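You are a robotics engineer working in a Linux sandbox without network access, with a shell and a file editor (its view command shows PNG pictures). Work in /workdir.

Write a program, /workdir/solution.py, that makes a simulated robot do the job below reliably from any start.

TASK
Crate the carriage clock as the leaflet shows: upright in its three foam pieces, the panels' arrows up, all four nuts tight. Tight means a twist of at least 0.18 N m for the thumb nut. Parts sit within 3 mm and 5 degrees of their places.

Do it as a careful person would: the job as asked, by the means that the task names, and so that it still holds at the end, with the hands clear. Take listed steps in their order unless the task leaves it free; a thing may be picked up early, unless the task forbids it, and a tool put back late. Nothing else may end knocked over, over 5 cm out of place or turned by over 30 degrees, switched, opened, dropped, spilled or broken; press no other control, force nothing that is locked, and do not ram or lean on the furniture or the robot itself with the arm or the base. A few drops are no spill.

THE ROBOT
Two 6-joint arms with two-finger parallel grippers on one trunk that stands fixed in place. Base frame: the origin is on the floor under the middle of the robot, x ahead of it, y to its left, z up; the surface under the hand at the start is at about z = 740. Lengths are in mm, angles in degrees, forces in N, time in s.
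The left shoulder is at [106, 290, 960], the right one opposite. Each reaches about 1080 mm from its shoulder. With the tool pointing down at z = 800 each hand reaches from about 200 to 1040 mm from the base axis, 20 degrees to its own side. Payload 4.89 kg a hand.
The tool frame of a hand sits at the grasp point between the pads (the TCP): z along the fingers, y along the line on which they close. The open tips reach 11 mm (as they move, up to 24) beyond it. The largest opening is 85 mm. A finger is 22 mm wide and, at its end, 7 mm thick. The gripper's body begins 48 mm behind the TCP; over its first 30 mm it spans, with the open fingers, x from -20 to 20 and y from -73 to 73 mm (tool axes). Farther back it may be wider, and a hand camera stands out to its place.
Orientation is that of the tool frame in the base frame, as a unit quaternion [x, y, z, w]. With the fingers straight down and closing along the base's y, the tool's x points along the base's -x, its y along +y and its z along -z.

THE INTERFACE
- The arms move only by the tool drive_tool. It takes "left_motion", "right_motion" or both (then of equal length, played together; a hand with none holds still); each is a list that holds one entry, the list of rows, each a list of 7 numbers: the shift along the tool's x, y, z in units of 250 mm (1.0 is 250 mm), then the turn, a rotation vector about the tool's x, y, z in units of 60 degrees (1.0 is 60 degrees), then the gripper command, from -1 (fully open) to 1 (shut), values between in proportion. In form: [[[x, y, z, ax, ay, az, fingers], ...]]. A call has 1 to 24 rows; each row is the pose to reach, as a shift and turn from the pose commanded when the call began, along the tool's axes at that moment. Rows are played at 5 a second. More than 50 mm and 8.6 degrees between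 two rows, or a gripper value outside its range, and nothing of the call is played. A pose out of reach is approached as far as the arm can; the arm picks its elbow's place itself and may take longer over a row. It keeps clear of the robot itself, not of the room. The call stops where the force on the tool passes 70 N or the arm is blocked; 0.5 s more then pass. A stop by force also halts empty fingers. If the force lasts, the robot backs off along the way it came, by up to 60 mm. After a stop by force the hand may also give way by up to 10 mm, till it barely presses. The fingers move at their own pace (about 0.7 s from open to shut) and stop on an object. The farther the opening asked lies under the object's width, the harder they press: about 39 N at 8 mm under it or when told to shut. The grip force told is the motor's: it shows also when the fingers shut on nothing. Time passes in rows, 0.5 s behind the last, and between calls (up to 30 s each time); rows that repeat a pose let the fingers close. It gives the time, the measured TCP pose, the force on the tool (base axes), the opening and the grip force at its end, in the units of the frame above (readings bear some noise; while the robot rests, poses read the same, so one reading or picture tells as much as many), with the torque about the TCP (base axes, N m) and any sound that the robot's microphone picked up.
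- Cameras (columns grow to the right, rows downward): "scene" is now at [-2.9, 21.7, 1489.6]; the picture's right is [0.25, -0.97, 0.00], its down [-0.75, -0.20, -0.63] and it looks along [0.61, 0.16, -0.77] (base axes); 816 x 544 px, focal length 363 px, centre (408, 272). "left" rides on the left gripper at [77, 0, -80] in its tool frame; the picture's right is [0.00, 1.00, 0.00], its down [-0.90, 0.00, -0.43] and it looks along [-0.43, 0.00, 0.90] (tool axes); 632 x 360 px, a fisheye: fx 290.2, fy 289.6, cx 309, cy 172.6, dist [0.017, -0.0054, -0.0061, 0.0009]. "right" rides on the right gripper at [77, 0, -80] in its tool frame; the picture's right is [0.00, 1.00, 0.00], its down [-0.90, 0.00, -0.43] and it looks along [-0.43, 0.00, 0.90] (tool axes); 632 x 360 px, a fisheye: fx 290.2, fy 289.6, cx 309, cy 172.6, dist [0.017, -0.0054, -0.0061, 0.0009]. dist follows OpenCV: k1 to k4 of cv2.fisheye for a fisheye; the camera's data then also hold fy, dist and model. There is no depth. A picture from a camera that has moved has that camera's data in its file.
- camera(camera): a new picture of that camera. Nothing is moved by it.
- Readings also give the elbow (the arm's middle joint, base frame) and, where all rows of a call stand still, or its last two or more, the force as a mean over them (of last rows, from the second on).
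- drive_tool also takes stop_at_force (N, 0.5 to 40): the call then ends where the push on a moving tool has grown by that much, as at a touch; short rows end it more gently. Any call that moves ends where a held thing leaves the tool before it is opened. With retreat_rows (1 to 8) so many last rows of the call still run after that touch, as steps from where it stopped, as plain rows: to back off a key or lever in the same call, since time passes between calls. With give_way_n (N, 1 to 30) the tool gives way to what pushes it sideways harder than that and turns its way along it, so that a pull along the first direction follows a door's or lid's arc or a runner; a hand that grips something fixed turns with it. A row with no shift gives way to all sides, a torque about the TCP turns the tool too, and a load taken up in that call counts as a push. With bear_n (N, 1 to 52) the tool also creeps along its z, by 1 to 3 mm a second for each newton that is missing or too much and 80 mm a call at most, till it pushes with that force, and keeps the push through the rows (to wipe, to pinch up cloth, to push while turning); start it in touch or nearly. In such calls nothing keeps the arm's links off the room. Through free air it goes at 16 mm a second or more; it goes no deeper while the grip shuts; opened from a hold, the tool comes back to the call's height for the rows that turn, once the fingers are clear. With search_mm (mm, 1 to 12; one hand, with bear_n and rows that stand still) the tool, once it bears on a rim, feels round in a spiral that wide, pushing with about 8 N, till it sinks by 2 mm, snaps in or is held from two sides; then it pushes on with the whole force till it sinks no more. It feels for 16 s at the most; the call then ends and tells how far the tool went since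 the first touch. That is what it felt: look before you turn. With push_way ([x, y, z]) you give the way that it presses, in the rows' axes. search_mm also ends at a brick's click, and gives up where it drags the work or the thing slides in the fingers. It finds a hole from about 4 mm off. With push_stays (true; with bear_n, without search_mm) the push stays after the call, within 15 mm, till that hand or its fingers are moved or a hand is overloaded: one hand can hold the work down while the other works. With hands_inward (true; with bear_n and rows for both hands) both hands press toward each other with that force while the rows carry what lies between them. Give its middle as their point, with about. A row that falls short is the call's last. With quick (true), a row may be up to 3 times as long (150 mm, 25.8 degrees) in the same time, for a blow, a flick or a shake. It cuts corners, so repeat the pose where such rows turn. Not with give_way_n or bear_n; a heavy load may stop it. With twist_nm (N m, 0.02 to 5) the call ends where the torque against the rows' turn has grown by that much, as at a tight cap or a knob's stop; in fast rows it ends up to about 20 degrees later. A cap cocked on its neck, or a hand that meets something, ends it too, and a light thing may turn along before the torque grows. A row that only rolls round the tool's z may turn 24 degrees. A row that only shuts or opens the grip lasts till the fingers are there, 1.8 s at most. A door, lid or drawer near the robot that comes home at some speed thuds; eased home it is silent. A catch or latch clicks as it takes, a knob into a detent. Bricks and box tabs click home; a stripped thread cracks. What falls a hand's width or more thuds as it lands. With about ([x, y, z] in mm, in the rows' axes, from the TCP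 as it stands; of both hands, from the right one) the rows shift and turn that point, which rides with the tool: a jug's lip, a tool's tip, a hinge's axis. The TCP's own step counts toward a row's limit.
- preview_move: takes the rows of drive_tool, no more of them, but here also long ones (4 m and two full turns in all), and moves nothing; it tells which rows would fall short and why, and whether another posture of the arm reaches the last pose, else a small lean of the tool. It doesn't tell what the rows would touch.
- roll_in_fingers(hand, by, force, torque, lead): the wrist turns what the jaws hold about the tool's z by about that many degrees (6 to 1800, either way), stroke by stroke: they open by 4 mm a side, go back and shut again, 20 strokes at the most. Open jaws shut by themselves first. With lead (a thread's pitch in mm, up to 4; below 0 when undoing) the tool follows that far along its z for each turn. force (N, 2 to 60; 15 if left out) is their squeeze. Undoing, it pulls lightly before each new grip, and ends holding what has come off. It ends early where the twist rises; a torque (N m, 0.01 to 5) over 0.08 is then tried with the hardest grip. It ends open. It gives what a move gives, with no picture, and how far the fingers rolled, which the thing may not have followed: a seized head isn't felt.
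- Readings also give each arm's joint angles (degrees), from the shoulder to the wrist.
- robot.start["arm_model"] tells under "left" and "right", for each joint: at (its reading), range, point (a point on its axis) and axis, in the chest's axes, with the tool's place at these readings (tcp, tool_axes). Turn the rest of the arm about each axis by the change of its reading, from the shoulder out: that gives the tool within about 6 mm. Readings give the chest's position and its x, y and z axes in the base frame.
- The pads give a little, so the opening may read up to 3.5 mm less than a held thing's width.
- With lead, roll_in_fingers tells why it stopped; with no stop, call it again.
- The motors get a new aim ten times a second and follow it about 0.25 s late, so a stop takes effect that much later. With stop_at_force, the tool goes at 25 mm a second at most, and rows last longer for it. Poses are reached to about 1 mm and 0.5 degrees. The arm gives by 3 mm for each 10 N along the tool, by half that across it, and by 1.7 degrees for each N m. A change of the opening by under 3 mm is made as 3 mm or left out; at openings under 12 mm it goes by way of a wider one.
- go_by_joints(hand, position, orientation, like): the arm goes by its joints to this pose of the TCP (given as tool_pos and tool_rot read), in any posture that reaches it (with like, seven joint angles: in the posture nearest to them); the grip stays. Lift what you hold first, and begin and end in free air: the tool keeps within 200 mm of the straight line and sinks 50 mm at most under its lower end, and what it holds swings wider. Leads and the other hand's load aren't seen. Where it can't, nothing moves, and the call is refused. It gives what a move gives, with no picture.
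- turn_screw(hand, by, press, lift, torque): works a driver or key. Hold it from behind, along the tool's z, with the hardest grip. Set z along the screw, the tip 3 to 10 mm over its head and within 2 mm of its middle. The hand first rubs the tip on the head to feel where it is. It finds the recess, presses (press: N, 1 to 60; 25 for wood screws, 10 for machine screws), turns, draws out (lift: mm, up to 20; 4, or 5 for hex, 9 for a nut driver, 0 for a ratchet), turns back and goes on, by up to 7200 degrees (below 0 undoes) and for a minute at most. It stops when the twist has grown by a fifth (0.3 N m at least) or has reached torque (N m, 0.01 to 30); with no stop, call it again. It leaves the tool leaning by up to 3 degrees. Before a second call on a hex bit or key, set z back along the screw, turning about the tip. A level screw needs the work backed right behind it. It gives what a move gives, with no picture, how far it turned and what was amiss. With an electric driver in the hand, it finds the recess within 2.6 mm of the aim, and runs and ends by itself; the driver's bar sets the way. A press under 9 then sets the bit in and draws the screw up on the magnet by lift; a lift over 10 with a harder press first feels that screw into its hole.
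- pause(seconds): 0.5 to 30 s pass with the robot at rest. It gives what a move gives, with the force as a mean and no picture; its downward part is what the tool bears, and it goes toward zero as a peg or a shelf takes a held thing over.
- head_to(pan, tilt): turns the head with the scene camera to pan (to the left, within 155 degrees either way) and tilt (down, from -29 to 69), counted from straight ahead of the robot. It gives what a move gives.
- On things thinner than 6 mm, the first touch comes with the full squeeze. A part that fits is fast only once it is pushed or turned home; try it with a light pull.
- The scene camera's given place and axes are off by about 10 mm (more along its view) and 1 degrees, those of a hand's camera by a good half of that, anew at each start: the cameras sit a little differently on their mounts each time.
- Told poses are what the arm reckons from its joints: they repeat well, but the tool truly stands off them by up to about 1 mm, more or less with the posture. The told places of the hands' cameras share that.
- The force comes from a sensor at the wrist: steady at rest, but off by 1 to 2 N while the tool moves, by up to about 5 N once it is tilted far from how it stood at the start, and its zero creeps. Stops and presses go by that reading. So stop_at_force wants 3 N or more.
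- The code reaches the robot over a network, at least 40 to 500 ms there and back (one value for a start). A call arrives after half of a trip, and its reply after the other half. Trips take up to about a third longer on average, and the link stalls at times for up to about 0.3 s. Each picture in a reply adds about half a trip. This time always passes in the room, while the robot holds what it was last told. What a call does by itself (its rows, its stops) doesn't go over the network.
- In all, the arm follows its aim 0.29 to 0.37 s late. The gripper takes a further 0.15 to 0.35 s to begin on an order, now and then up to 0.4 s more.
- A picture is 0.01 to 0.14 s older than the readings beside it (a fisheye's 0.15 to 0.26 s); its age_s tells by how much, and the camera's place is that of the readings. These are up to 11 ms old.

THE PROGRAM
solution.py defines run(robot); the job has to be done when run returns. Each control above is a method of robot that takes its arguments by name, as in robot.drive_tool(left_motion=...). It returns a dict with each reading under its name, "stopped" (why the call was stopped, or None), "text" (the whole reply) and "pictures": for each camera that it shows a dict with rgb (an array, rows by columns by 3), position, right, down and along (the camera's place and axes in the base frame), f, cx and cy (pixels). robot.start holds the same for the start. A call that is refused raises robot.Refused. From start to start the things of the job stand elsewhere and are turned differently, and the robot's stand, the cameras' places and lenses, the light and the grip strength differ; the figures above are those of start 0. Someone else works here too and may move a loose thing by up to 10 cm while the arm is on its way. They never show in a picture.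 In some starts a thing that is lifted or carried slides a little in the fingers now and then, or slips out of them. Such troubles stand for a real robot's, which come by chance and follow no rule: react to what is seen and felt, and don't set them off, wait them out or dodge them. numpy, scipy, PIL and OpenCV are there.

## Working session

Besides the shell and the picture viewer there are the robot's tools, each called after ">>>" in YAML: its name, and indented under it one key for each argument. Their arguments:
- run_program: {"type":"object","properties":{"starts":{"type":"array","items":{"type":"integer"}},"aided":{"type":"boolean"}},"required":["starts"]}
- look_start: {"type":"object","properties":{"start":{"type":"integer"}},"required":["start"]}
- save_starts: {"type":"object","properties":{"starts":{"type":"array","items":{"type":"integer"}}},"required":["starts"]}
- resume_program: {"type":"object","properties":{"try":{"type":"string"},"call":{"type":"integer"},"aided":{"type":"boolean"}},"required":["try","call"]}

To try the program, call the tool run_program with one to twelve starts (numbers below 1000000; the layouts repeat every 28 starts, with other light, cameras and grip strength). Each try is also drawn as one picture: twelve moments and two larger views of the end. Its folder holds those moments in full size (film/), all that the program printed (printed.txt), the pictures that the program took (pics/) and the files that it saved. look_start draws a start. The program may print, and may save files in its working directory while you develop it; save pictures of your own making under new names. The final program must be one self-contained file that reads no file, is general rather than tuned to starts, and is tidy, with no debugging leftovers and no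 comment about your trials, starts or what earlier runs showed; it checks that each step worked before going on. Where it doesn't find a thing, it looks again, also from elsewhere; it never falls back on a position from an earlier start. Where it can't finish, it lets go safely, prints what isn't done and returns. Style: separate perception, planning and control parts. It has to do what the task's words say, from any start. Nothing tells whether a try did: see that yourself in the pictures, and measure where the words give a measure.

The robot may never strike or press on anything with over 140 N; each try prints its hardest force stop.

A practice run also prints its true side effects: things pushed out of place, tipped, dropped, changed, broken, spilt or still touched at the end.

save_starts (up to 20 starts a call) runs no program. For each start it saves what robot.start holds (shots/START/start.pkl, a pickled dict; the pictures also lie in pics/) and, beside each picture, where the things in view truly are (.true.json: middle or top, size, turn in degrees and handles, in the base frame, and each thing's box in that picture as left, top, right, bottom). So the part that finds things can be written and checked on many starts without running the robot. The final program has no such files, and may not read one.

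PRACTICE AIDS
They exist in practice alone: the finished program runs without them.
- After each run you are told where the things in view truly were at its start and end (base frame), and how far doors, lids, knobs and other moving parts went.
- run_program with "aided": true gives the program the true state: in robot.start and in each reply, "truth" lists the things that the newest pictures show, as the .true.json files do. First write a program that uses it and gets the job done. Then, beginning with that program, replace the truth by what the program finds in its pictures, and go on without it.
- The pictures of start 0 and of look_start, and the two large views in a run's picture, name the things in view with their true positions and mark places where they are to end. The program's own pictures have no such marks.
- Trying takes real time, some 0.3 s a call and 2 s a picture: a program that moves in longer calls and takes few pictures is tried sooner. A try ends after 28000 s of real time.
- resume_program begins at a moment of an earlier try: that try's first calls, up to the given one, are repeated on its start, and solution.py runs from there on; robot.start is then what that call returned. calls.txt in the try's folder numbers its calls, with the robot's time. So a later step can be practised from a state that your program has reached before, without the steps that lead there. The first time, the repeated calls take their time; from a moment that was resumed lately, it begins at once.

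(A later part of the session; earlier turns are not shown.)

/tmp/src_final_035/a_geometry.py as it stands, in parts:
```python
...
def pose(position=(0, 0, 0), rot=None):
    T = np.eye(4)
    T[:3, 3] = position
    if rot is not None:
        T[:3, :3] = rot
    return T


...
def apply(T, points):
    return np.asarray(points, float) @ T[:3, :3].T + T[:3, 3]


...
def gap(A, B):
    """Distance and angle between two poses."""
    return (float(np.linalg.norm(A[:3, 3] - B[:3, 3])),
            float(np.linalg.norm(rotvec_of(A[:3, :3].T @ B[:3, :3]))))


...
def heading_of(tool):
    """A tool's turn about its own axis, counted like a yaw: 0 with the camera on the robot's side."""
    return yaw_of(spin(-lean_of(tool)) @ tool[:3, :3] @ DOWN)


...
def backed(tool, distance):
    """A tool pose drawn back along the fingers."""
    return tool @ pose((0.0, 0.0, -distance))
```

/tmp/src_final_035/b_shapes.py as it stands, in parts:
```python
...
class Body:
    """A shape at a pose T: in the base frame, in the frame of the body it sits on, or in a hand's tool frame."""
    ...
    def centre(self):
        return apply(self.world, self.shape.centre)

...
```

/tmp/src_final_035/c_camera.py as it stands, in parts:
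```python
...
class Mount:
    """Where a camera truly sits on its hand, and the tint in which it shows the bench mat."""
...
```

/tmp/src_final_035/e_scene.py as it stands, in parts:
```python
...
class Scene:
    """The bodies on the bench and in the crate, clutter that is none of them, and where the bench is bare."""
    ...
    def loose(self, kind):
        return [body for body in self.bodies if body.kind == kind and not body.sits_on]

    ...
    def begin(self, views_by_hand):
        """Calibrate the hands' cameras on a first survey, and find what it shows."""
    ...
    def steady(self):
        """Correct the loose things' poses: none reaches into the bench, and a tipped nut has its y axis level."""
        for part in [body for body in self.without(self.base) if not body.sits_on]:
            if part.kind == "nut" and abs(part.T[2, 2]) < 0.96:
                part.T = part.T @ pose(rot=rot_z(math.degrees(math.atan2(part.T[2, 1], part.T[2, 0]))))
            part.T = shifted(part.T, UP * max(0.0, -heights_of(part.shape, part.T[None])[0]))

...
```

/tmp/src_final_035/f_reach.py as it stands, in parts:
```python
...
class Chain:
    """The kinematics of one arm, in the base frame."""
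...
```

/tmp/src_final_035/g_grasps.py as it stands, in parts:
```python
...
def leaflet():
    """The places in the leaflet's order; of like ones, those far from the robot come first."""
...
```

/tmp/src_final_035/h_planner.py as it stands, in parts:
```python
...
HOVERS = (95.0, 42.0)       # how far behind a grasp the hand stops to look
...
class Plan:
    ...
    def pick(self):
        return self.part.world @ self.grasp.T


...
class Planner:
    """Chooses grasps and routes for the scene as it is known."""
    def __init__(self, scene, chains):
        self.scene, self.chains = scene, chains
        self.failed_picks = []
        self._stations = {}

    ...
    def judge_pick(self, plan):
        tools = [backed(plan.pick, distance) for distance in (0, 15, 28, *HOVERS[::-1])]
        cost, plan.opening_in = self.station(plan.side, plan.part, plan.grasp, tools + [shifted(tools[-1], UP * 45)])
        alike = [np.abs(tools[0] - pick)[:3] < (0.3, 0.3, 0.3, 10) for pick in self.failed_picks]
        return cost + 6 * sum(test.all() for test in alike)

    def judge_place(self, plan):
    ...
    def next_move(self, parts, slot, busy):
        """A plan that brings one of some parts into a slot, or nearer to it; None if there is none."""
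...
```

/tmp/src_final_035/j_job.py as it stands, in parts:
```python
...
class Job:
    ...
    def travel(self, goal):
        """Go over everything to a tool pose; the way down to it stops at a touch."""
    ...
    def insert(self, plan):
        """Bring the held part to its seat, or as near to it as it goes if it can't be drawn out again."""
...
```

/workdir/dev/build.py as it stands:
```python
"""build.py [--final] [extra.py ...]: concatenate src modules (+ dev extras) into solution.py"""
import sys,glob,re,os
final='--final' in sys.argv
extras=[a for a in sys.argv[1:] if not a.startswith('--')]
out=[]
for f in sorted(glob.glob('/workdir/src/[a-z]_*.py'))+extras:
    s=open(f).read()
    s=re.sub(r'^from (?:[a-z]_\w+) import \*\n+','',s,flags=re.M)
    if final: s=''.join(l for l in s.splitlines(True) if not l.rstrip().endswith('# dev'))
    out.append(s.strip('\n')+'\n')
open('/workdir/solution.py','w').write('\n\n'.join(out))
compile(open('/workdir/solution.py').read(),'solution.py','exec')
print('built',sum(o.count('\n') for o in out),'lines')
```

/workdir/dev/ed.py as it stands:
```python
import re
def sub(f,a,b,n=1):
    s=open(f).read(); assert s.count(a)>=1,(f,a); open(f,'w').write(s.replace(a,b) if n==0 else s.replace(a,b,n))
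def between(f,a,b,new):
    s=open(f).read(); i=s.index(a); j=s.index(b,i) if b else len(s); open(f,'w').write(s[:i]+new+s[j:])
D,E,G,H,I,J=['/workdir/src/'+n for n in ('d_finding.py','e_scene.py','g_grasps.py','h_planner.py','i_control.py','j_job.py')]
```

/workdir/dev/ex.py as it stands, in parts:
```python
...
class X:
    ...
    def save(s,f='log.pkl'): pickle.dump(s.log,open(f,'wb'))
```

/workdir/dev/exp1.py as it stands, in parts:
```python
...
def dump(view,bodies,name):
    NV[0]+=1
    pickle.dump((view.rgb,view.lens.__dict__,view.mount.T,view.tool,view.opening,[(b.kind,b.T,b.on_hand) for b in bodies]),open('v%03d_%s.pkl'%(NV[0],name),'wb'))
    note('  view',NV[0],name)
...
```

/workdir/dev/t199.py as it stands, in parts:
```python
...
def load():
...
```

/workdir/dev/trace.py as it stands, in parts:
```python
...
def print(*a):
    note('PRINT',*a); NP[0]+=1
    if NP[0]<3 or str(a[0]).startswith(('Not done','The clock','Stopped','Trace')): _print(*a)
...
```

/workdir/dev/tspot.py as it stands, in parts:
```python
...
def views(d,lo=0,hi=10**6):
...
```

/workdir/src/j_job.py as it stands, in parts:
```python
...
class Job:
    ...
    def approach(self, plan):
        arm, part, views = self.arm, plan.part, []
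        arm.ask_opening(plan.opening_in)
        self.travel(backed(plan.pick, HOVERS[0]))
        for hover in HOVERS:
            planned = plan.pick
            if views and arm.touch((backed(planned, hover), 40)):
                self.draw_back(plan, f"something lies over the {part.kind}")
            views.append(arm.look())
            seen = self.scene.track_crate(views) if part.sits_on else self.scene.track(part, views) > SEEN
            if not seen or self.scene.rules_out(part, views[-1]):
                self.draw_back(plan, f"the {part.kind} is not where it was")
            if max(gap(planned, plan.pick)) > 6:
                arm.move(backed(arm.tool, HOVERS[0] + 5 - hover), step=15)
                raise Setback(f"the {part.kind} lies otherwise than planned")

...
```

View /workdir/runs/036_start232/film.png

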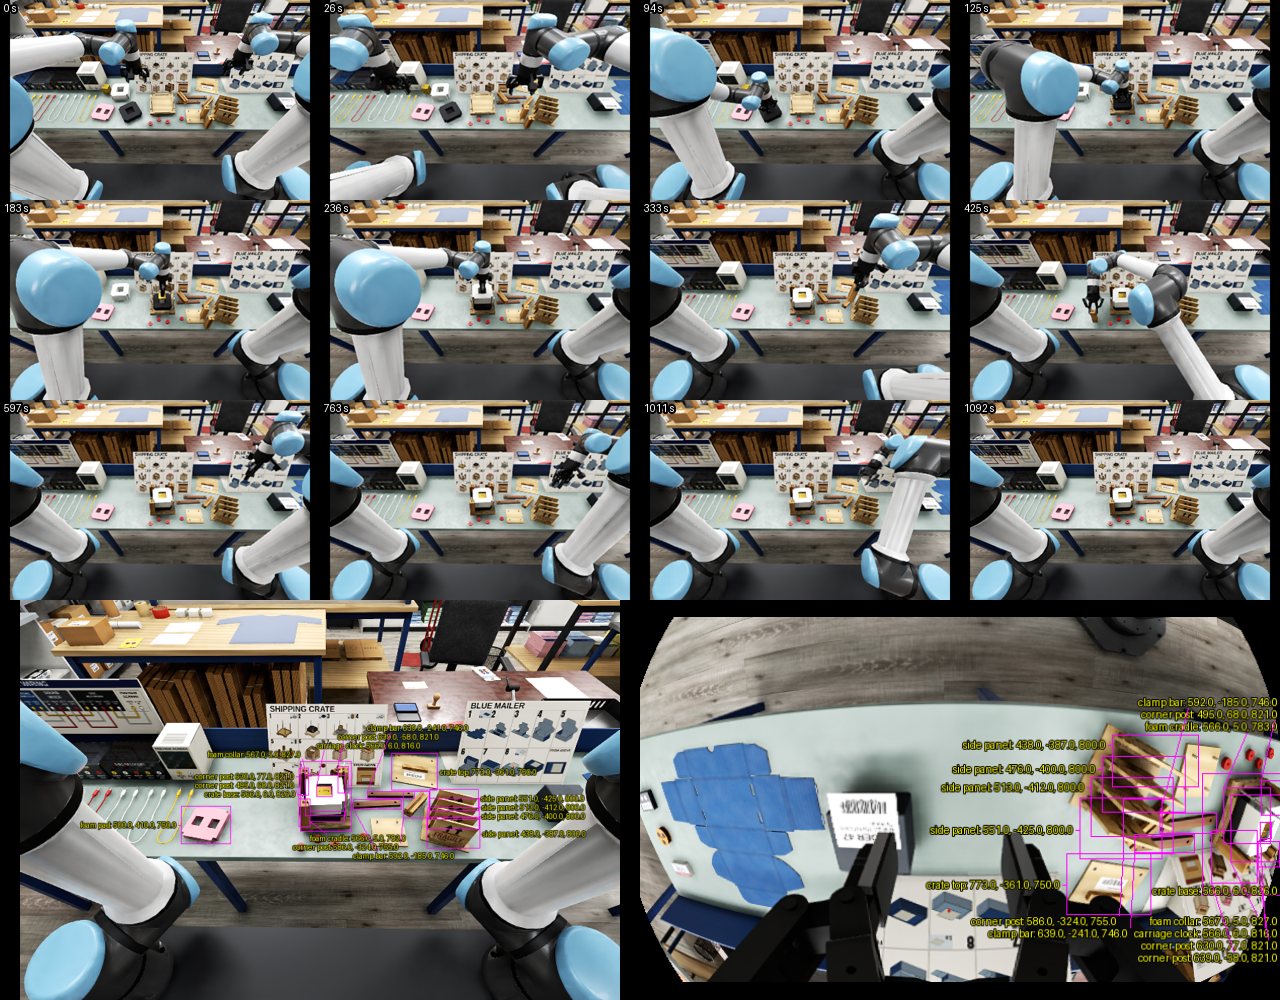

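```bash
cd /workdir; ls runs/036_start232/film; python3 - <<'E'
from PIL import Image
import glob
f=sorted(glob.glob('runs/036_start232/film/*'))
g=[x for x in f if '1011' in x] or [f[10]]
a=Image.open(g[0]).convert('RGB'); print(a.size)
ims=[Image.open(f'runs/036_start232/pics/{k}_right.png').convert('RGB') for k in (252,256,260)]
W=Image.new('RGB',(632+1100,1080)); W.paste(a.resize((1100,int(1100*a.size[1]/a.size[0]))),(632,0))
for i,im in enumerate(ims): W.paste(im,(0,360*i))
W.save('/tmp/a.png')
E
cat src/f_reach.py | sed -n 1,92p; grep -n "def hand_shape" -A22 src/b_shapes.py
```

```text
00_0s.png
01_26s.png
02_94s.png
03_125s.png
04_183s.png
05_236s.png
06_333s.png
07_425s.png
08_597s.png
09_763s.png
10_1011s.png
11_1092s.png
(640, 400)
from e_scene import *


# ======================================================================
# Planning: what the arms can reach
# ======================================================================

WRIST_BACK, WRIST_RADIUS = 242.0, 60.0


class Chain:
    """The kinematics of one arm, in the base frame."""

    MARGINS = np.array([5.0, 5.0, 14.0, 5.0, 5.0, 6.0])

    def __init__(self, model, chest):
        self.moving = [k for k, (low, high) in enumerate(model["range"]) if low < high]
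        self.zero = np.array(model["at"])[self.moving]
        self.low, self.high = np.array(model["range"])[self.moving].T
        self.points = apply(chest, model["point"])[self.moving]
        self.axes = unit(np.array(model["axis"])[self.moving] @ chest[:3, :3].T)
        self.tool = chest @ pose(model["tcp"], np.transpose(model["tool_axes"]))
        self.yaw_signs = np.sign([self.axes[0, 2], -self.axes[5] @ self.tool[:3, 2]])
        self.shoulder = self.points[0]
        self.home = np.array([450.0, self.shoulder[1] / 2, 1000.0])

    def stretch(self, tool):
        """A rough cost of how far out and across the arm has to reach; infinite where it surely can't."""
        distance = np.linalg.norm(tool[:3, 3] - WRIST_BACK * tool[:3, 2] - self.shoulder)
        across = max(0.0, -tool[1, 3] * np.sign(self.shoulder[1]))
        return math.inf if distance > 950 else (distance / 800) ** 4 + (across / 150) ** 2

    def wrist_points(self, joints):
        """Points along the middle of the wrist's links."""
        tool, points, _ = self.forward(joints)
        points[5] = backed(tool, WRIST_BACK)[:3, 3]
        return points_along(np.stack([points[2:5], points[3:6]], 1), 6).reshape(-1, 3)[3:]

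    def forward(self, joints):
        """The tool's pose, and a point and the direction of each joint's axis."""
        turns = spin(self.axes * (joints - self.zero)[:, None])
        T, points, axes = np.eye(4), [], []
        for point, axis, turn in zip(self.points, self.axes, turns):
            points.append(apply(T, point))
            axes.append(T[:3, :3] @ axis)
            T = T @ pose(point - turn @ point, turn)
        return T @ self.tool, np.array(points), np.array(axes)

    def solve(self, target):
        """Joint angles for a tool pose, in the posture of the start; None where it is out of reach."""
        if math.isinf(self.stretch(target)):
            return None
        joints = self.zero.copy()
        joints[5] += self.yaw_signs[1] * wrap(heading_of(target) - heading_of(self.tool))
        for _ in range(25):
            T, points, axes = self.forward(joints)
            error = np.concatenate([target[:3, 3] - T[:3, 3], 4 * rotvec_of(target[:3, :3] @ T[:3, :3].T)])
            if np.abs(error).max() < 1.0:
                joints[5] = wrap(joints[5])
                inside = (joints > self.low + self.MARGINS) & (joints < self.high - self.MARGINS)
                return joints if inside.all() else None
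            J = np.vstack([np.radians(np.cross(axes, T[:3, 3] - points)).T, 4 * axes.T])
            step = np.linalg.solve(J.T @ J + 0.02 * np.eye(6), J.T @ error)
            joints = joints + step * min(1.0, 25.0 / np.abs(step).max())
            joints[2] = max(joints[2], 8.0)
        return None

    def turn_between(self, start, goal):
        """The change of heading that takes the wrist from one pose to another without unwinding."""
        turn = wrap(heading_of(goal) - heading_of(start))
        a, b = self.solve(start), self.solve(goal)
        if a is None or b is None:
            return turn
        by_joints = self.yaw_signs @ (b - a)[[0, 5]]
        return by_joints + wrap(turn - by_joints)

    def misses(self, waypoints):
        """How many poses on the way along some waypoints are out of reach."""
        legs = [leg(a, b, self.turn_between(a, b), 44.0) for a, b in zip(waypoints, waypoints[1:])]
        return sum(self.solve(tool) is None for tools in legs for tool in tools[::-2])


def leg(start, goal, turn, step):
    """Tool poses along a straight line, eased at both ends, with the heading changing by the given turn."""
    heading, lean, swing = heading_of(start), lean_of(start), lean_of(goal) - lean_of(start)
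    way = goal[:3, 3] - start[:3, 3]
    rows = max(np.linalg.norm(way) / step, (abs(turn) + np.linalg.norm(swing)) / 7.5)
    speeds = np.ones(max(1, math.ceil(rows)))
    if rows > 0.3:
        speeds = np.concatenate([[0.4], speeds, [0.4, 0.1]])
    return [tool_pose(start[:3, 3] + share * way, heading + share * turn, lean + share * swing)
            for share in np.cumsum(speeds) / speeds.sum()]
176:def hand_shape(opening):
177-    """Fingers, links, body and camera in the tool frame, for an opening in whole mm."""
178-    half, tip = opening / 2, tip_reach(opening)
179-    links = [(-11, 11, half, half + 7.5, tip - 42, tip),
180-             (-11, 11, half, half + 14, tip - 44, tip - 9),
181-             (-14, 14, half, half + 31, tip - 62, tip - 44),
182-             (-19, 19, min(half + 2, 20), (half + 104) / 2, -70, tip - 58),
183-             (-19, 19, 0, 73, -105, -66)]
184-    body = [block(40, 50, -105, -48), block(76, 44, -190, -100), block(44, 76, -190, -100),
185-            block(62, 62, -190, -100), (-56, -30, -16, 16, -125, -87),
186-            (30, 64, -6, 6, -134, -108), (62, 100, -15, 15, -125, -88)]
187-    return Shape(both_fingers(links) + body, step=5.0)
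188-
189-
190-def pad_shape(opening):
191-    """The two grey finger pads as the hand's own camera sees them."""
192-    half, tip = opening / 2, tip_reach(opening)
193-    return Shape(both_fingers([(-10.8, 10.8, half + 0.1, half + 6.9, tip - 38.2, tip - 3.4)]), step=1.5)
194-
195-
196-@dataclass(eq=False)
197-class Body:
198-    """A shape at a pose T: in the base frame, in the frame of the body it sits on, or in a hand's tool frame."""
```

View /tmp/a.png

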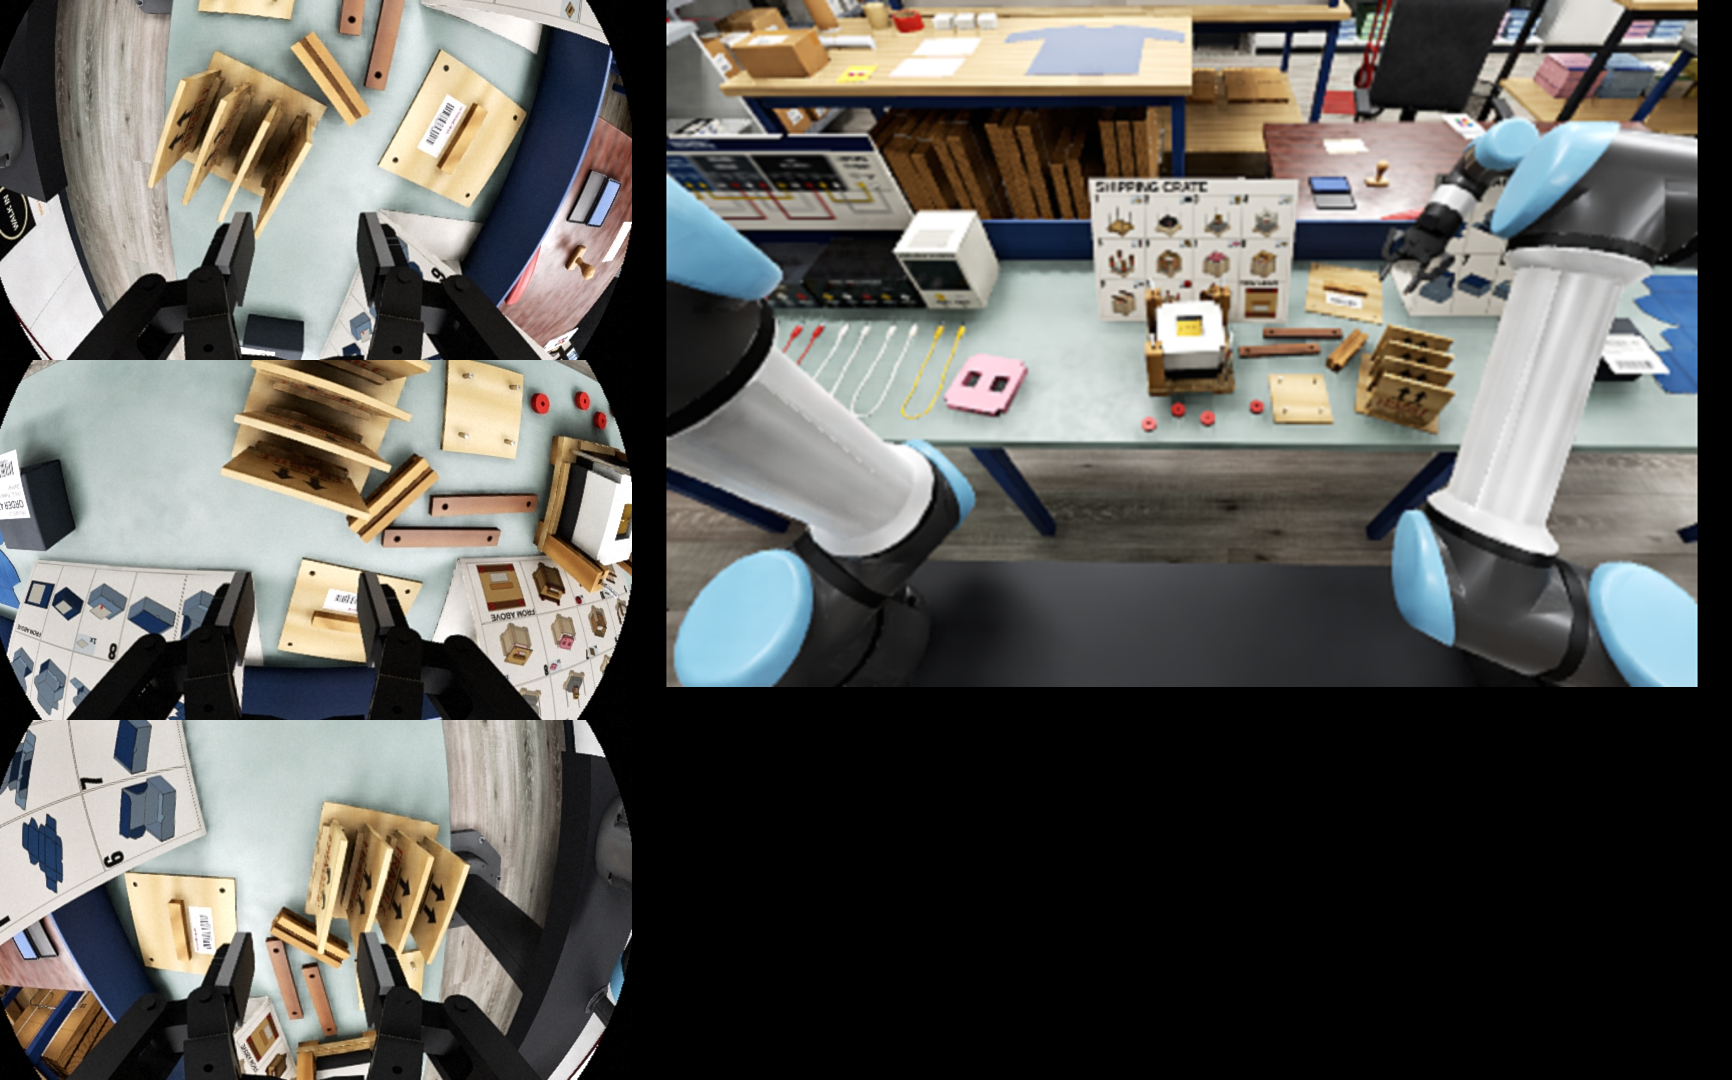

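```bash
cd /workdir; cat dev/tspot.py; cat dev/t199.py; grep -c "way was blocked" runs/*/printed.txt | grep -v ":0"; ls runs/036_start232/pics/*.png | head -30 | sed 's/.*\///' | tr '\n' ' '; ls shots | tr '\n' ' '
cat > /tmp/e2.py <<'E'
import sys; sys.path.insert(0,'dev')
from ed import *
sub(J,'''        self.travel(backed(plan.pick, HOVERS[0]))
''','''        try:
            self.travel(backed(plan.pick, HOVERS[0]))
        except Setback:
            self.planner.blocked_picks.append(plan.pick)
            raise
''')
sub(H,'''        self.failed_picks = []
''','''        self.failed_picks, self.blocked_picks = [], []
''')
sub(H,'''        return cost + 6 * sum(test.all() for test in alike)
''','''        same_way = [tools[0][:3, 2] @ pick[:3, 2] > 0.93 and gap(tools[0], pick)[0] < 80 for pick in self.blocked_picks]
        return cost + 6 * sum(test.all() for test in alike) + 15 * sum(same_way)
''')
E
dev/py /tmp/e2.py
```

```text
"""tspot.py RUNDIR x y z half [lo hi]: crops round a point from all the pictures of a final-build run"""
import sys,glob,json
from h_planner import *
def views(d,lo=0,hi=10**6):
    out=[]
    for f in sorted(glob.glob(d+'/pics/*_[lr]*.json')):
        n=int(f.split('/')[-1].split('_')[0])
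        if not lo<=n<=hi or 'true' in f: continue
        p=json.load(open(f)); p['rgb']=cv2.imread(f[:-4]+'png')[...,::-1]
        R=np.column_stack([p[k] for k in('right','down','along')])
        tool=pose(p['position'],R)@inv(NOMINAL_MOUNT)
        v=View(p,Mount(),tool,85); v.n=n; v.side=f.split('_')[-1][0]; out.append(v)
    return out
if __name__=='__main__':
    P=np.array(list(map(float,sys.argv[2:5]))); half=float(sys.argv[5]); tiles=[]
    for v in views(sys.argv[1],*map(int,sys.argv[6:8])):
        px=v.project(P[None])[0]; dist=np.linalg.norm(P-v.camera[:3,3])
        if not v.lens.covers(px[None],25)[0] or dist>520: continue
        r=max(8,int(290*half/dist)); t=cv2.getRectSubPix(v.rgb,(2*r,2*r),tuple(map(float,px)))
        t=cv2.resize(t,(150,150),interpolation=cv2.INTER_CUBIC); cv2.putText(t,str(v.n)+v.side,(2,14),0,.5,(255,255,0),1); tiles.append(t)
    tiles=tiles[::max(1,-(-len(tiles)//70))]
    while len(tiles)%10: tiles.append(np.zeros_like(tiles[0]))
    cv2.imwrite('/tmp/a.png',np.vstack([np.hstack(tiles[i:i+10]) for i in range(0,len(tiles),10)])[...,::-1])
from tspot import *
import pickle,os,time
np.set_printoptions(suppress=True,precision=2,linewidth=170)
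import builtins; builtins.note=lambda *a: print(*a)
D='/workdir/runs/030_start199'
def load():
    V=views(D); ms={h:Mount() for h in 'lr'}
    for v in V: v.mount=ms[v.side]
    if not os.path.exists('/tmp/s199.pkl'):
        s=Scene(); s.begin([[v for v in V[2:26] if v.side==h] for h in 'lr'])
        pickle.dump(dict(b=[(b.kind,b.T) for b in s.bodies],clutter=s.clutter,bare=s.bare,m={h:(m.T,m.tint) for h,m in ms.items()}),open('/tmp/s199.pkl','wb'))
    st=pickle.load(open('/tmp/s199.pkl','rb'))
    for h,m in ms.items(): m.T,m.tint=st['m'][h]
    s=Scene(); s.clutter,s.bare=st['clutter'],st['bare']
    s.bodies=[Body(k,T) for k,T in st['b'] if k in('base','rack','pegboard')]
    s.base.T=flat_pose(660,145,740,-90)
    for sl in leaflet()[:-1]: s.bodies.append(Body(sl.kind,sl.T,sits_on=s.base,slot=sl))
    s.clutter=s._unexplained(s.clutter)
    z=pickle.load(open(glob.glob('/workdir/runs/028_start181/state_00.pkl')[0],'rb'))['start']
    P=Planner(s,{h:Chain(z['arm_model'][h],pose(z['chest position'],np.transpose(z['chest axes']))) for h in ('left','right')})
    return {v.n:v for v in V},s,P,[Body(k,T) for k,T in st['b'] if k=='nut']
if __name__=='__main__':
    V,s,P,nuts=load()
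    print(list(V)[:28])
    for n in nuts: print('nut',n.centre,'axis',n.T[:3,2])
    n=min(nuts,key=lambda n:n.centre[0])
    s.bodies.append(n); t=time.time(); plan=P.next_move([n],leaflet()[-1],'left'); print(plan and (plan.side,plan.grasp.lean,plan.goal),P.cost,time.time()-t)
    import tspot
    ims=[V[k].rgb for k in (697,699,704,707,714,716,720,723,729)]
    cv2.imwrite('/tmp/a.png',np.vstack([np.hstack(ims[i:i+3]) for i in (0,3,6)])[...,::-1])
    for k in (697,699,704,707,714,716,720,723,729): print(k,V[k].tool[:3,3],'z',V[k].tool[:3,2],'head %.0f'%heading_of(V[k].tool))
runs/036_start232/printed.txt:12
000_left.png 000_right.png 000_scene.png 002_left.png 003_right.png 006_left.png 007_right.png 009_left.png 010_right.png 013_left.png 014_right.png 016_left.png 017_right.png 020_left.png 021_right.png 023_left.png 024_right.png 027_left.png 028_right.png 030_left.png 031_right.png 034_left.png 035_right.png 037_left.png 038_right.png 041_left.png 042_right.png 047_left.png 051_left.png 053_left.png 0 1 10 11 12 13 14 15 16 17 18 19 199 2 20 21 22 23 24 25 26 27 3 4 5 6 7 8 9 
```

```bash
cd /workdir; cat > dev/t232.py <<'E'
from tspot import *
import pickle,os,time
np.set_printoptions(suppress=True,precision=2,linewidth=170)
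import builtins; builtins.note=lambda *a: None
D='/workdir/runs/036_start232'
V=views(D,0,43); ms={h:Mount() for h in 'lr'}
for v in V: v.mount=ms[v.side]
if not os.path.exists('/tmp/s232.pkl'):
    s=Scene(); s.begin([[v for v in V[2:26] if v.side==h] for h in 'lr'])
    pickle.dump(dict(b=[(b.kind,b.T) for b in s.bodies],clutter=s.clutter,bare=s.bare),open('/tmp/s232.pkl','wb'))
st=pickle.load(open('/tmp/s232.pkl','rb'))
s=Scene(); s.clutter,s.bare=st['clutter'],st['bare']
s.bodies=[Body(k,T) for k,T in st['b'] if k not in('cradle','collar','clock')]
print([(b.kind,b.centre.round()) for b in s.bodies if b.kind in('post','bar','base')])
s.bodies=[b for b in s.bodies if b.kind!='post' or np.linalg.norm(b.centre-(586,-324,755))<20]
L=leaflet()
for sl in L[:6]: s.bodies.append(Body(sl.kind,sl.T,sits_on=s.base,slot=sl))
z=pickle.load(open('/workdir/shots/8/start.pkl','rb'))
P=Planner(s,{h:Chain(z['arm_model'][h],pose(z['chest position'],np.transpose(z['chest axes']))) for h in ('left','right')})
s.steady()
c=s.clutter[(s.clutter[:,1]<-400)&(s.clutter[:,0]>600)&(s.clutter[:,2]>850)]; print('clutter',len(c),c.min(0) if len(c) else '',c.max(0) if len(c) else '')
for k in range(4):
    t=time.time(); plan=P.next_move(s.loose('post'),L[6],'right')
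    if not plan: print('none'); break
    h=backed(plan.pick,95)
    print(plan.side,'lean',plan.grasp.lean,'pick',plan.pick[:3,3],'z',plan.pick[:3,2],'head %.0f'%heading_of(plan.pick),'hover',h[:3,3],'cam',apply(h,(77,0,-100)),'wrist',backed(h,242)[:3,3],'goal',plan.goal[:3,3],plan.goal[:3,2],'cost %.1f'%P.cost,'%.0fs'%(time.time()-t))
    P.blocked_picks.append(plan.pick)
E
timeout 400 dev/py dev/t232.py
```

```text
(no output)
```

```bash
cd /workdir; ls -la /tmp/s232.pkl; cat dev/py; top -bn1 | head -14
```

```text
-rw-r--r-- 1 agent agent 240289 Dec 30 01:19 /tmp/s232.pkl
#!/bin/bash
cd /workdir; PYTHONDONTWRITEBYTECODE=1 PYTHONPATH=/workdir/dev:/workdir/src:$PYTHONPATH exec python "$@"
top - 01:26:11 up 22:47,  0 users,  load average: 0.92, 0.74, 0.36
Tasks: 78 total, 1 running, 77 sleep, 0 d-sleep, 0 stopped, 0 zombie
%Cpu(s):  0.0 us,  0.0 sy,  0.0 ni, 97.4 id,  0.0 wa,  0.0 hi,  0.0 si,  2.6 st 
MiB Mem :   3984.7 total,   3515.4 free,    400.9 used,    329.7 buff/cache     
MiB Swap:      0.0 total,      0.0 free,      0.0 used.   3583.9 avail Mem 

  PID USER      PR  NI    VIRT    RES    SHR S  %CPU  %MEM     TIME+ COMMAND
    1 root      10 -10   67244  14520  10076 S   0.0   0.4   5:21.50 process_a+
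    2 root      20   0       0      0      0 S   0.0   0.0   0:00.01 kthreadd
    3 root      20   0       0      0      0 S   0.0   0.0   0:00.00 pool_work+
    4 root       0 -20       0      0      0 I   0.0   0.0   0:00.00 kworker/R+
    5 root       0 -20       0      0      0 I   0.0   0.0   0:00.00 kworker/R+
    6 root       0 -20       0      0      0 I   0.0   0.0   0:00.00 kworker/R+
    7 root       0 -20       0      0      0 I   0.0   0.0   0:00.00 kworker/R+
```

```bash
cd /workdir; cat >> dev/t232.py <<'E'
E
sed -i 's/^for k in range(4):/import faulthandler; faulthandler.dump_traceback_later(25,repeat=True)\nfor k in range(4):/' dev/t232.py; timeout 80 dev/py -u dev/t232.py 2>&1 | cut -c1-330 | grep -v "numpy\|scipy" | head -70
```

```text
[('base', array([567.,   4., 825.])), ('bar', array([ 639., -243.,  745.])), ('bar', array([ 592., -186.,  746.])), ('post', array([ 586., -325.,  755.])), ('post', array([ 399., -277.,  795.])), ('post', array([ 466., -264.,  803.])), ('post', array([ 619., -144.,  764.]))]
clutter 0  
right lean -40 pick [ 630.29 -367.17  764.02] z [-0.55  0.54 -0.64] head -43 hover [ 682.48 -418.1   824.91] cam [ 701.04 -438.32  948.1 ] wrist [ 815.4  -547.84  980.03] goal [500. 180. 795.] [-0. -0. -1.] cost 13.3 9s
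right lean 60 pick [ 555.95 -296.47  767.31] z [ 0.37 -0.33 -0.87] head -44 hover [ 520.83 -264.73  849.68] cam [ 435.9  -184.88  898.04] wrist [ 431.37 -183.9  1059.5 ] goal [410. 190. 795.] [0. 0. 1.] cost 15.6 12s
Timeout (0:00:25)!
Thread 0x00007f847df4b780 (most recent call first):
  File "/workdir/src/a_geometry.py", line 84 in apply
  File "/workdir/src/b_shapes.py", line 231 in clearance
  File "/workdir/src/h_planner.py", line 315 in judge
  File "/workdir/src/h_planner.py", line 91 in cheapest
  File "/workdir/src/h_planner.py", line 319 in put_down
  File "/workdir/src/h_planner.py", line 332 in judge
  File "/workdir/src/h_planner.py", line 91 in cheapest
  File "/workdir/src/h_planner.py", line 336 in onto_bench
  File "/workdir/src/h_planner.py", line 341 in by_way_of_bench
  File "/workdir/src/h_planner.py", line 351 in next_move
  File "/workdir/dev/t232.py", line 24 in <module>
right lean -30 pick [ 563.43 -303.63  769.27] z [ 0.63 -0.59 -0.5 ] head 136 hover [ 503.42 -247.49  816.95] cam [ 467.57 -215.77  933.73] wrist [ 350.57 -104.49  938.41] goal [460. 180. 795.] [0. 0. 1.] cost 20.8 14s
Timeout (0:00:25)!
Thread 0x00007f847df4b780 (most recent call first):
  File "/workdir/src/b_shapes.py", line ??? in centre
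  <invalid frame>
Timeout (0:00:25)!
Thread 0x00007f847df4b780 (most recent call first):
  File "/workdir/src/a_geometry.py", line 56 in rotvec_of
  File "/workdir/src/f_reach.py", line 62 in solve
  File "/workdir/src/h_planner.py", line 225 in stretch
  File "/workdir/src/h_planner.py", line 184 in station
  File "/workdir/src/h_planner.py", line 240 in judge_pick
  File "/workdir/src/h_planner.py", line 91 in cheapest
  File "/workdir/src/h_planner.py", line 302 in judge_regrasp
  File "/workdir/src/h_planner.py", line 317 in judge
  File "/workdir/src/h_planner.py", line 91 in cheapest
  File "/workdir/src/h_planner.py", line 319 in put_down
  File "/workdir/src/h_planner.py", line 332 in judge
  File "/workdir/src/h_planner.py", line 91 in cheapest
  File "/workdir/src/h_planner.py", line 336 in onto_bench
  File "/workdir/src/h_planner.py", line 343 in by_way_of_bench
  File "/workdir/src/h_planner.py", line 351 in next_move
  File "/workdir/dev/t232.py", line 24 in <module>
```

```bash
cd /workdir; dev/py dev/build.py --final; python3 dev/unused.py; diff /tmp/solution_final_035.py solution.py; python3 -c "import solution"; cp solution.py /tmp/solution_final_037.py; rm -rf /tmp/src_final_037; cp -r src /tmp/src_final_037
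```

```text
built 2653 lines
unused ['_', '__post_init__']
undefined []
long []
['                print(f"{slot.kind}: {setback}")', '        print(f"Stopped: {trouble}.")', '    print("Not done: " + ", ".join(slot.kind for slot in job.to_do) if job.to_do else "The clock is crated.")']
1758c1758
<         self.failed_picks = []
---
>         self.failed_picks, self.blocked_picks = [], []
1898c1898,1899
<         return cost + 6 * sum(test.all() for test in alike)
---
>         same_way = [tools[0][:3, 2] @ pick[:3, 2] > 0.93 and gap(tools[0], pick)[0] < 80 for pick in self.blocked_picks]
>         return cost + 6 * sum(test.all() for test in alike) + 15 * sum(same_way)
2362c2363,2367
<         self.travel(backed(plan.pick, HOVERS[0]))
---
>         try:
>             self.travel(backed(plan.pick, HOVERS[0]))
>         except Setback:
>             self.planner.blocked_picks.append(plan.pick)
>             raise
```

>>> run_program:
  starts: [246,247,248,250]

```text
start 246: the program ran to its end; ended at 1785 s after 542 calls; force stops 0; side effects: none; picture: runs/037_start246/film.png
truly, at the start (base frame, mm): crate base middle [530.0, 60.0, 826.0], turned -92.0 degrees; foam cradle middle [445.0, 267.0, 757.0], turned -106.0 degrees; foam collar middle [612.0, 465.0, 767.0], turned 87.0 degrees; foam pad middle [440.0, 458.0, 750.0], turned -37.0 degrees; carriage clock middle [643.0, 309.0, 778.0], turned -134.0 degrees; corner post middle [389.0, -108.0, 803.0], turned -85.0 degrees; side panel middle [364.0, -360.0, 800.0], turned -92.0 degrees; corner post middle [363.0, -41.0, 795.0], turned -175.0 degrees; side panel middle [404.0, -361.0, 800.0], turned -92.0 degrees; corner post middle [451.0, -235.0, 795.0], turned -48.0 degrees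; side panel middle [444.0, -362.0, 800.0], turned -92.0 degrees; corner post middle [649.0, -204.0, 795.0], turned 103.0 degrees; side panel middle [484.0, -363.0, 800.0], turned -92.0 degrees; crate top middle [637.0, -335.0, 750.0], turned -86.0 degrees; clamp bar middle [530.0, -140.0, 746.0], turned -90.0 degrees; clamp bar middle [575.0, -139.0, 746.0], turned -88.0 degrees
truly, at the end (base frame, mm): crate base middle [524.0, 60.0, 826.0], turned -93.0 degrees; corner post middle [460.0, 131.0, 821.0], turned -93.0 degrees; corner post middle [453.0, -5.0, 821.0], turned -3.0 degrees; side panel middle [521.0, -9.0, 820.0], turned 178.0 degrees; corner post middle [589.0, -11.0, 821.0], turned 87.0 degrees; side panel middle [456.0, 61.0, 820.0], turned -93.0 degrees; crate top middle [526.0, 59.0, 886.0], turned -93.0 degrees; clamp bar middle [593.0, 55.0, 888.0], turned -93.0 degrees; clamp bar middle [457.0, 62.0, 888.0], turned -92.0 degrees; thumb nut middle [453.0, -5.0, 901.0], turned 55.0 degrees; thumb nut middle [460.0, 131.0, 901.0], turned 165.0 degrees; thumb nut middle [589.0, -12.0, 901.0], turned 1.0 degrees; thumb nut middle [596.0, 124.0, 901.0], turned 168.0 degrees; label middle [484.0, -775.0, 815.0], turned -90.0 degrees; label feeder middle [521.0, -775.0, 777.0], turned -90.0 degrees; white lead middle [469.0, 690.0, 742.0]
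The clock is crated.

start 247: the program ran to its end; ended at 2054 s after 655 calls; force stops 0; side effects: none; picture: runs/037_start247/film.png
truly, at the start (base frame, mm): crate base middle [525.0, 145.0, 826.0], turned -90.0 degrees; foam cradle middle [495.0, 341.0, 757.0], turned -83.0 degrees; foam collar middle [654.0, 543.0, 767.0], turned -29.0 degrees; foam pad middle [436.0, 497.0, 750.0], turned -173.0 degrees; carriage clock middle [650.0, 406.0, 778.0], turned 98.0 degrees; corner post middle [394.0, 78.0, 755.0], turned 177.0 degrees; side panel middle [435.0, -258.0, 800.0], turned -92.0 degrees; corner post middle [363.0, -154.0, 795.0], turned 176.0 degrees; side panel middle [475.0, -260.0, 800.0], turned -92.0 degrees; corner post middle [542.0, -151.0, 760.0], turned 88.0 degrees; side panel middle [515.0, -261.0, 800.0], turned -92.0 degrees; corner post middle [442.0, -43.0, 803.0], turned -8.0 degrees; side panel middle [559.0, -267.0, 800.0], turned -92.0 degrees; crate top middle [713.0, -201.0, 750.0], turned 83.0 degrees; clamp bar middle [537.0, -49.0, 746.0], turned -89.0 degrees; clamp bar middle [588.0, -40.0, 746.0], turned -90.0 degrees
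truly, at the end (base frame, mm): crate base middle [521.0, 144.0, 826.0], turned -91.0 degrees; corner post middle [453.0, 212.0, 821.0], turned -1.0 degrees; side panel middle [519.0, 75.0, 820.0], turned 179.0 degrees; corner post middle [451.0, 76.0, 821.0], turned -1.0 degrees; side panel middle [453.0, 143.0, 820.0], turned -91.0 degrees; corner post middle [588.0, 75.0, 821.0], turned 90.0 degrees; crate top middle [520.0, 143.0, 886.0], turned -91.0 degrees; clamp bar middle [589.0, 142.0, 888.0], turned 89.0 degrees; clamp bar middle [452.0, 144.0, 888.0], turned -91.0 degrees; thumb nut middle [452.0, 77.0, 901.0], turned 142.0 degrees; thumb nut middle [590.0, 211.0, 901.0], turned 38.0 degrees; thumb nut middle [454.0, 213.0, 901.0], turned -132.0 degrees; thumb nut middle [588.0, 75.0, 901.0], turned 10.0 degrees; label middle [484.0, -675.0, 815.0], turned -90.0 degrees; label feeder middle [521.0, -675.0, 777.0], turned -90.0 degrees; yellow lead middle [469.0, 684.0, 742.0]
post: the post lies otherwise than planned
post: something lies over the post
post: something lies over the post
pad: the pad is caught
nut: the nut is not where it was
The clock is crated.

start 248: the program ran to its end; ended at 1935 s after 578 calls; force stops 0; side effects: none; picture: runs/037_start248/film.png
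truly, at the start (base frame, mm): crate base middle [577.0, 0.0, 826.0], turned -87.0 degrees; foam cradle middle [486.0, 184.0, 757.0], turned -97.0 degrees; foam collar middle [711.0, 341.0, 767.0], turned -143.0 degrees; foam pad middle [532.0, 382.0, 750.0], turned 10.0 degrees; carriage clock middle [635.0, 201.0, 778.0], turned -85.0 degrees; corner post middle [534.0, -269.0, 803.0], turned -56.0 degrees; side panel middle [416.0, -419.0, 800.0], turned -91.0 degrees; corner post middle [476.0, -263.0, 803.0], turned 15.0 degrees; side panel middle [456.0, -419.0, 800.0], turned -91.0 degrees; corner post middle [399.0, -269.0, 795.0], turned 90.0 degrees; side panel middle [496.0, -419.0, 800.0], turned -91.0 degrees; corner post middle [528.0, -185.0, 803.0], turned 176.0 degrees; side panel middle [536.0, -420.0, 800.0], turned -91.0 degrees; crate top middle [739.0, -377.0, 750.0], turned -87.0 degrees; clamp bar middle [585.0, -203.0, 746.0], turned -88.0 degrees; clamp bar middle [638.0, -190.0, 746.0], turned -90.0 degrees
truly, at the end (base frame, mm): crate base middle [572.0, -1.0, 826.0], turned -88.0 degrees; corner post middle [503.0, 65.0, 821.0], turned -90.0 degrees; corner post middle [642.0, -68.0, 821.0], turned 94.0 degrees; side panel middle [574.0, -70.0, 820.0], turned -178.0 degrees; corner post middle [506.0, -71.0, 821.0], turned 1.0 degrees; side panel middle [505.0, -3.0, 820.0], turned 92.0 degrees; crate top middle [573.0, -2.0, 886.0], turned -88.0 degrees; clamp bar middle [505.0, -3.0, 888.0], turned -88.0 degrees; clamp bar middle [641.0, 2.0, 888.0], turned -88.0 degrees; thumb nut middle [506.0, -71.0, 901.0], turned 76.0 degrees; thumb nut middle [502.0, 65.0, 901.0], turned -73.0 degrees; thumb nut middle [638.0, 69.0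, 901.0], turned 73.0 degrees; thumb nut middle [642.0, -67.0, 901.0], turned 17.0 degrees; label middle [534.0, -825.0, 815.0], turned -90.0 degrees; white lead middle [519.0, 746.0, 742.0]; white lead middle [519.0, 640.0, 742.0]
The clock is crated.

start 250: the program ran to its end; ended at 2276 s after 625 calls; force stops 0; side effects: none; picture: runs/037_start250/film.png
truly, at the start (base frame, mm): crate base middle [575.0, 145.0, 826.0], turned -90.0 degrees; foam cradle middle [498.0, 355.0, 757.0], turned -86.0 degrees; foam collar middle [721.0, 518.0, 767.0], turned -128.0 degrees; foam pad middle [497.0, 517.0, 750.0], turned -106.0 degrees; carriage clock middle [642.0, 336.0, 778.0], turned 171.0 degrees; corner post middle [460.0, -28.0, 803.0], turned -10.0 degrees; side panel middle [449.0, -218.0, 800.0], turned -92.0 degrees; corner post middle [439.0, 119.0, 795.0], turned -39.0 degrees; side panel middle [489.0, -219.0, 800.0], turned -92.0 degrees; corner post middle [510.0, -94.0, 803.0], turned 89.0 degrees; side panel middle [529.0, -220.0, 800.0], turned -92.0 degrees; corner post middle [591.0, 6.0, 767.0], turned -17.0 degrees; side panel middle [569.0, -222.0, 800.0], turned -92.0 degrees; crate top middle [764.0, -203.0, 750.0], turned -98.0 degrees; clamp bar middle [580.0, -40.0, 746.0], turned -90.0 degrees; clamp bar middle [635.0, -83.0, 746.0], turned -94.0 degrees
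truly, at the end (base frame, mm): crate base middle [572.0, 142.0, 826.0], turned -90.0 degrees; corner post middle [504.0, 210.0, 821.0], turned -88.0 degrees; corner post middle [639.0, 74.0, 821.0], turned 88.0 degrees; side panel middle [504.0, 142.0, 820.0], turned 90.0 degrees; corner post middle [504.0, 74.0, 821.0], turned -1.0 degrees; side panel middle [572.0, 74.0, 820.0], turned -180.0 degrees; crate top middle [573.0, 142.0, 886.0], turned -90.0 degrees; clamp bar middle [640.0, 142.0, 888.0], turned -90.0 degrees; clamp bar middle [505.0, 142.0, 888.0], turned -90.0 degrees; thumb nut middle [640.0, 74.0, 901.0], turned 73.0 degrees; thumb nut middle [505.0, 210.0, 901.0], turned 42.0 degrees; thumb nut middle [504.0, 74.0, 901.0], turned -99.0 degrees; thumb nut middle [641.0, 210.0, 901.0], turned -142.0 degrees; label middle [534.0, -675.0, 815.0], turned -90.0 degrees; label feeder middle [571.0, -675.0, 777.0], turned -90.0 degrees; yellow lead middle [519.0, 684.0, 742.0]
cradle: the cradle left the fingers
cradle: the cradle is not where it was
post: the post left the fingers
The clock is crated.
```

```bash
cd /workdir; cmp solution.py /tmp/solution_final_037.py && cmp solution.py runs/037_start250/solution.py && echo same; grep -n "# dev\|note(\|open(\|pickle\|truth" solution.py | head; cat dev/tfinal.py; python3 - <<'E'
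from PIL import Image, ImageDraw
runs=['036_start224','036_start229','036_start237','036_start241','036_start242','037_start246','037_start247','037_start248','037_start250']
W=Image.new('RGB',(640*3,400*3))
for i,r in enumerate(runs):
    im=Image.open(f'runs/{r}/film.png').convert('RGB')
    import glob
    f=sorted(glob.glob(f'runs/{r}/film/*'))[-1]
    t=Image.open(f).convert('RGB').crop((160,110,480,310)).resize((640,400),Image.LANCZOS)
    ImageDraw.Draw(t).text((5,5),r,fill=(255,255,0)); W.paste(t,(640*(i%3),400*(i//3)))
W.save('/tmp/ends.png')
E
```

```text
same
"""tfinal.py RUN start:x,y,yaw ...: from a final-build run's own pictures: rack panels' faces, and the crate's stages"""
import sys,glob,json
from h_planner import *
def views(d,lo=0,hi=10**6):
    out=[]
    for f in sorted(glob.glob(d+'/pics/*_[lr]*.json')):
        n=int(f.split('/')[-1].split('_')[0])
        if not lo<=n<=hi or 'true' in f: continue
        p=json.load(open(f)); p['rgb']=cv2.imread(f[:-4]+'png')[...,::-1]
        R=np.column_stack([p[k] for k in('right','down','along')])
        tool=pose(p['position'],R)@inv(NOMINAL_MOUNT)
        v=View(p,Mount(),tool,85); v.n=n; v.side=f.split('_')[-1][0]; out.append(v)
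    return out
rows=[]
for a in sys.argv[2:]:
    st=a.split(':')[0]; d=glob.glob('/workdir/runs/%s_start%s'%(sys.argv[1],st))[0]
    V=views(d,1,10**6); first=V[:24]
    s=Scene(); by={h:[v for v in first if v.side==h] for h in 'lr'}
    for h,own in by.items():
        m=Mount()
        for v in V:
            if v.side==h: v.mount=m
    s.begin(list(by.values()))
    tiles=[]
    for p in s.loose('panel'):
        best=None
        for v in first:
            e=apply(inv(p.T),v.camera[:3,3]); sg=np.sign(e[1])
            pts=apply(p.T,grid_points(np.linspace(-30,30,7),(3.3*sg,),np.linspace(25,90,8)))
            vis=(v.clear[v.cells(v.project(pts))]&~hidden(pts,v,s.without(p))).mean()
            w=vis*(abs(e[1])/np.linalg.norm(e-(0,0,55))**2)**.7
            if best is None or w>best[0]: best=(w,v,sg)
        w,v,sg=best
        G=grid_points(np.linspace(109,0,110),(3*sg,),np.linspace(-58,58,116))[:,::-1]
        px=v.project(apply(p.T,G)).astype(np.float32).reshape(110,116,2)
        t=cv2.remap(v.rgb,px,None,cv2.INTER_LINEAR); t=np.clip(t*(170/np.percentile(t,90)),0,255).astype(np.uint8)
        tiles.append(cv2.resize(np.pad(t,((2,2),(2,2),(0,0))),(150,150)))
    while len(tiles)<4: tiles.append(np.zeros_like(tiles[0]))
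    # top-down rectified views of the crate at some stages: nearest pictures over the crate
    x,y,yaw=map(float,a.split(':')[1].split(',')); B=flat_pose(x,y,TABLE_Z,yaw)
    over=[v for v in V[24:] if np.linalg.norm(v.tool[:2,3]-(x,y))<110]
    for share in (0.12,0.42,0.6,0.75,1.0):
        v=over[min(len(over)-1,int(share*len(over)))]
        G=grid_points(np.linspace(110,-110,150),np.linspace(-110,110,150),(115,))[:,[1,0,2]]
        px=v.project(apply(B,G)).astype(np.float32).reshape(150,150,2)
        tiles.append(cv2.remap(v.rgb,px,None,cv2.INTER_LINEAR))
    r=np.ascontiguousarray(np.hstack(tiles)); cv2.putText(r,st,(4,14),0,.5,(255,255,0),1); rows.append(r)
cv2.imwrite('/tmp/a.png',np.vstack(rows)[...,::-1])
```

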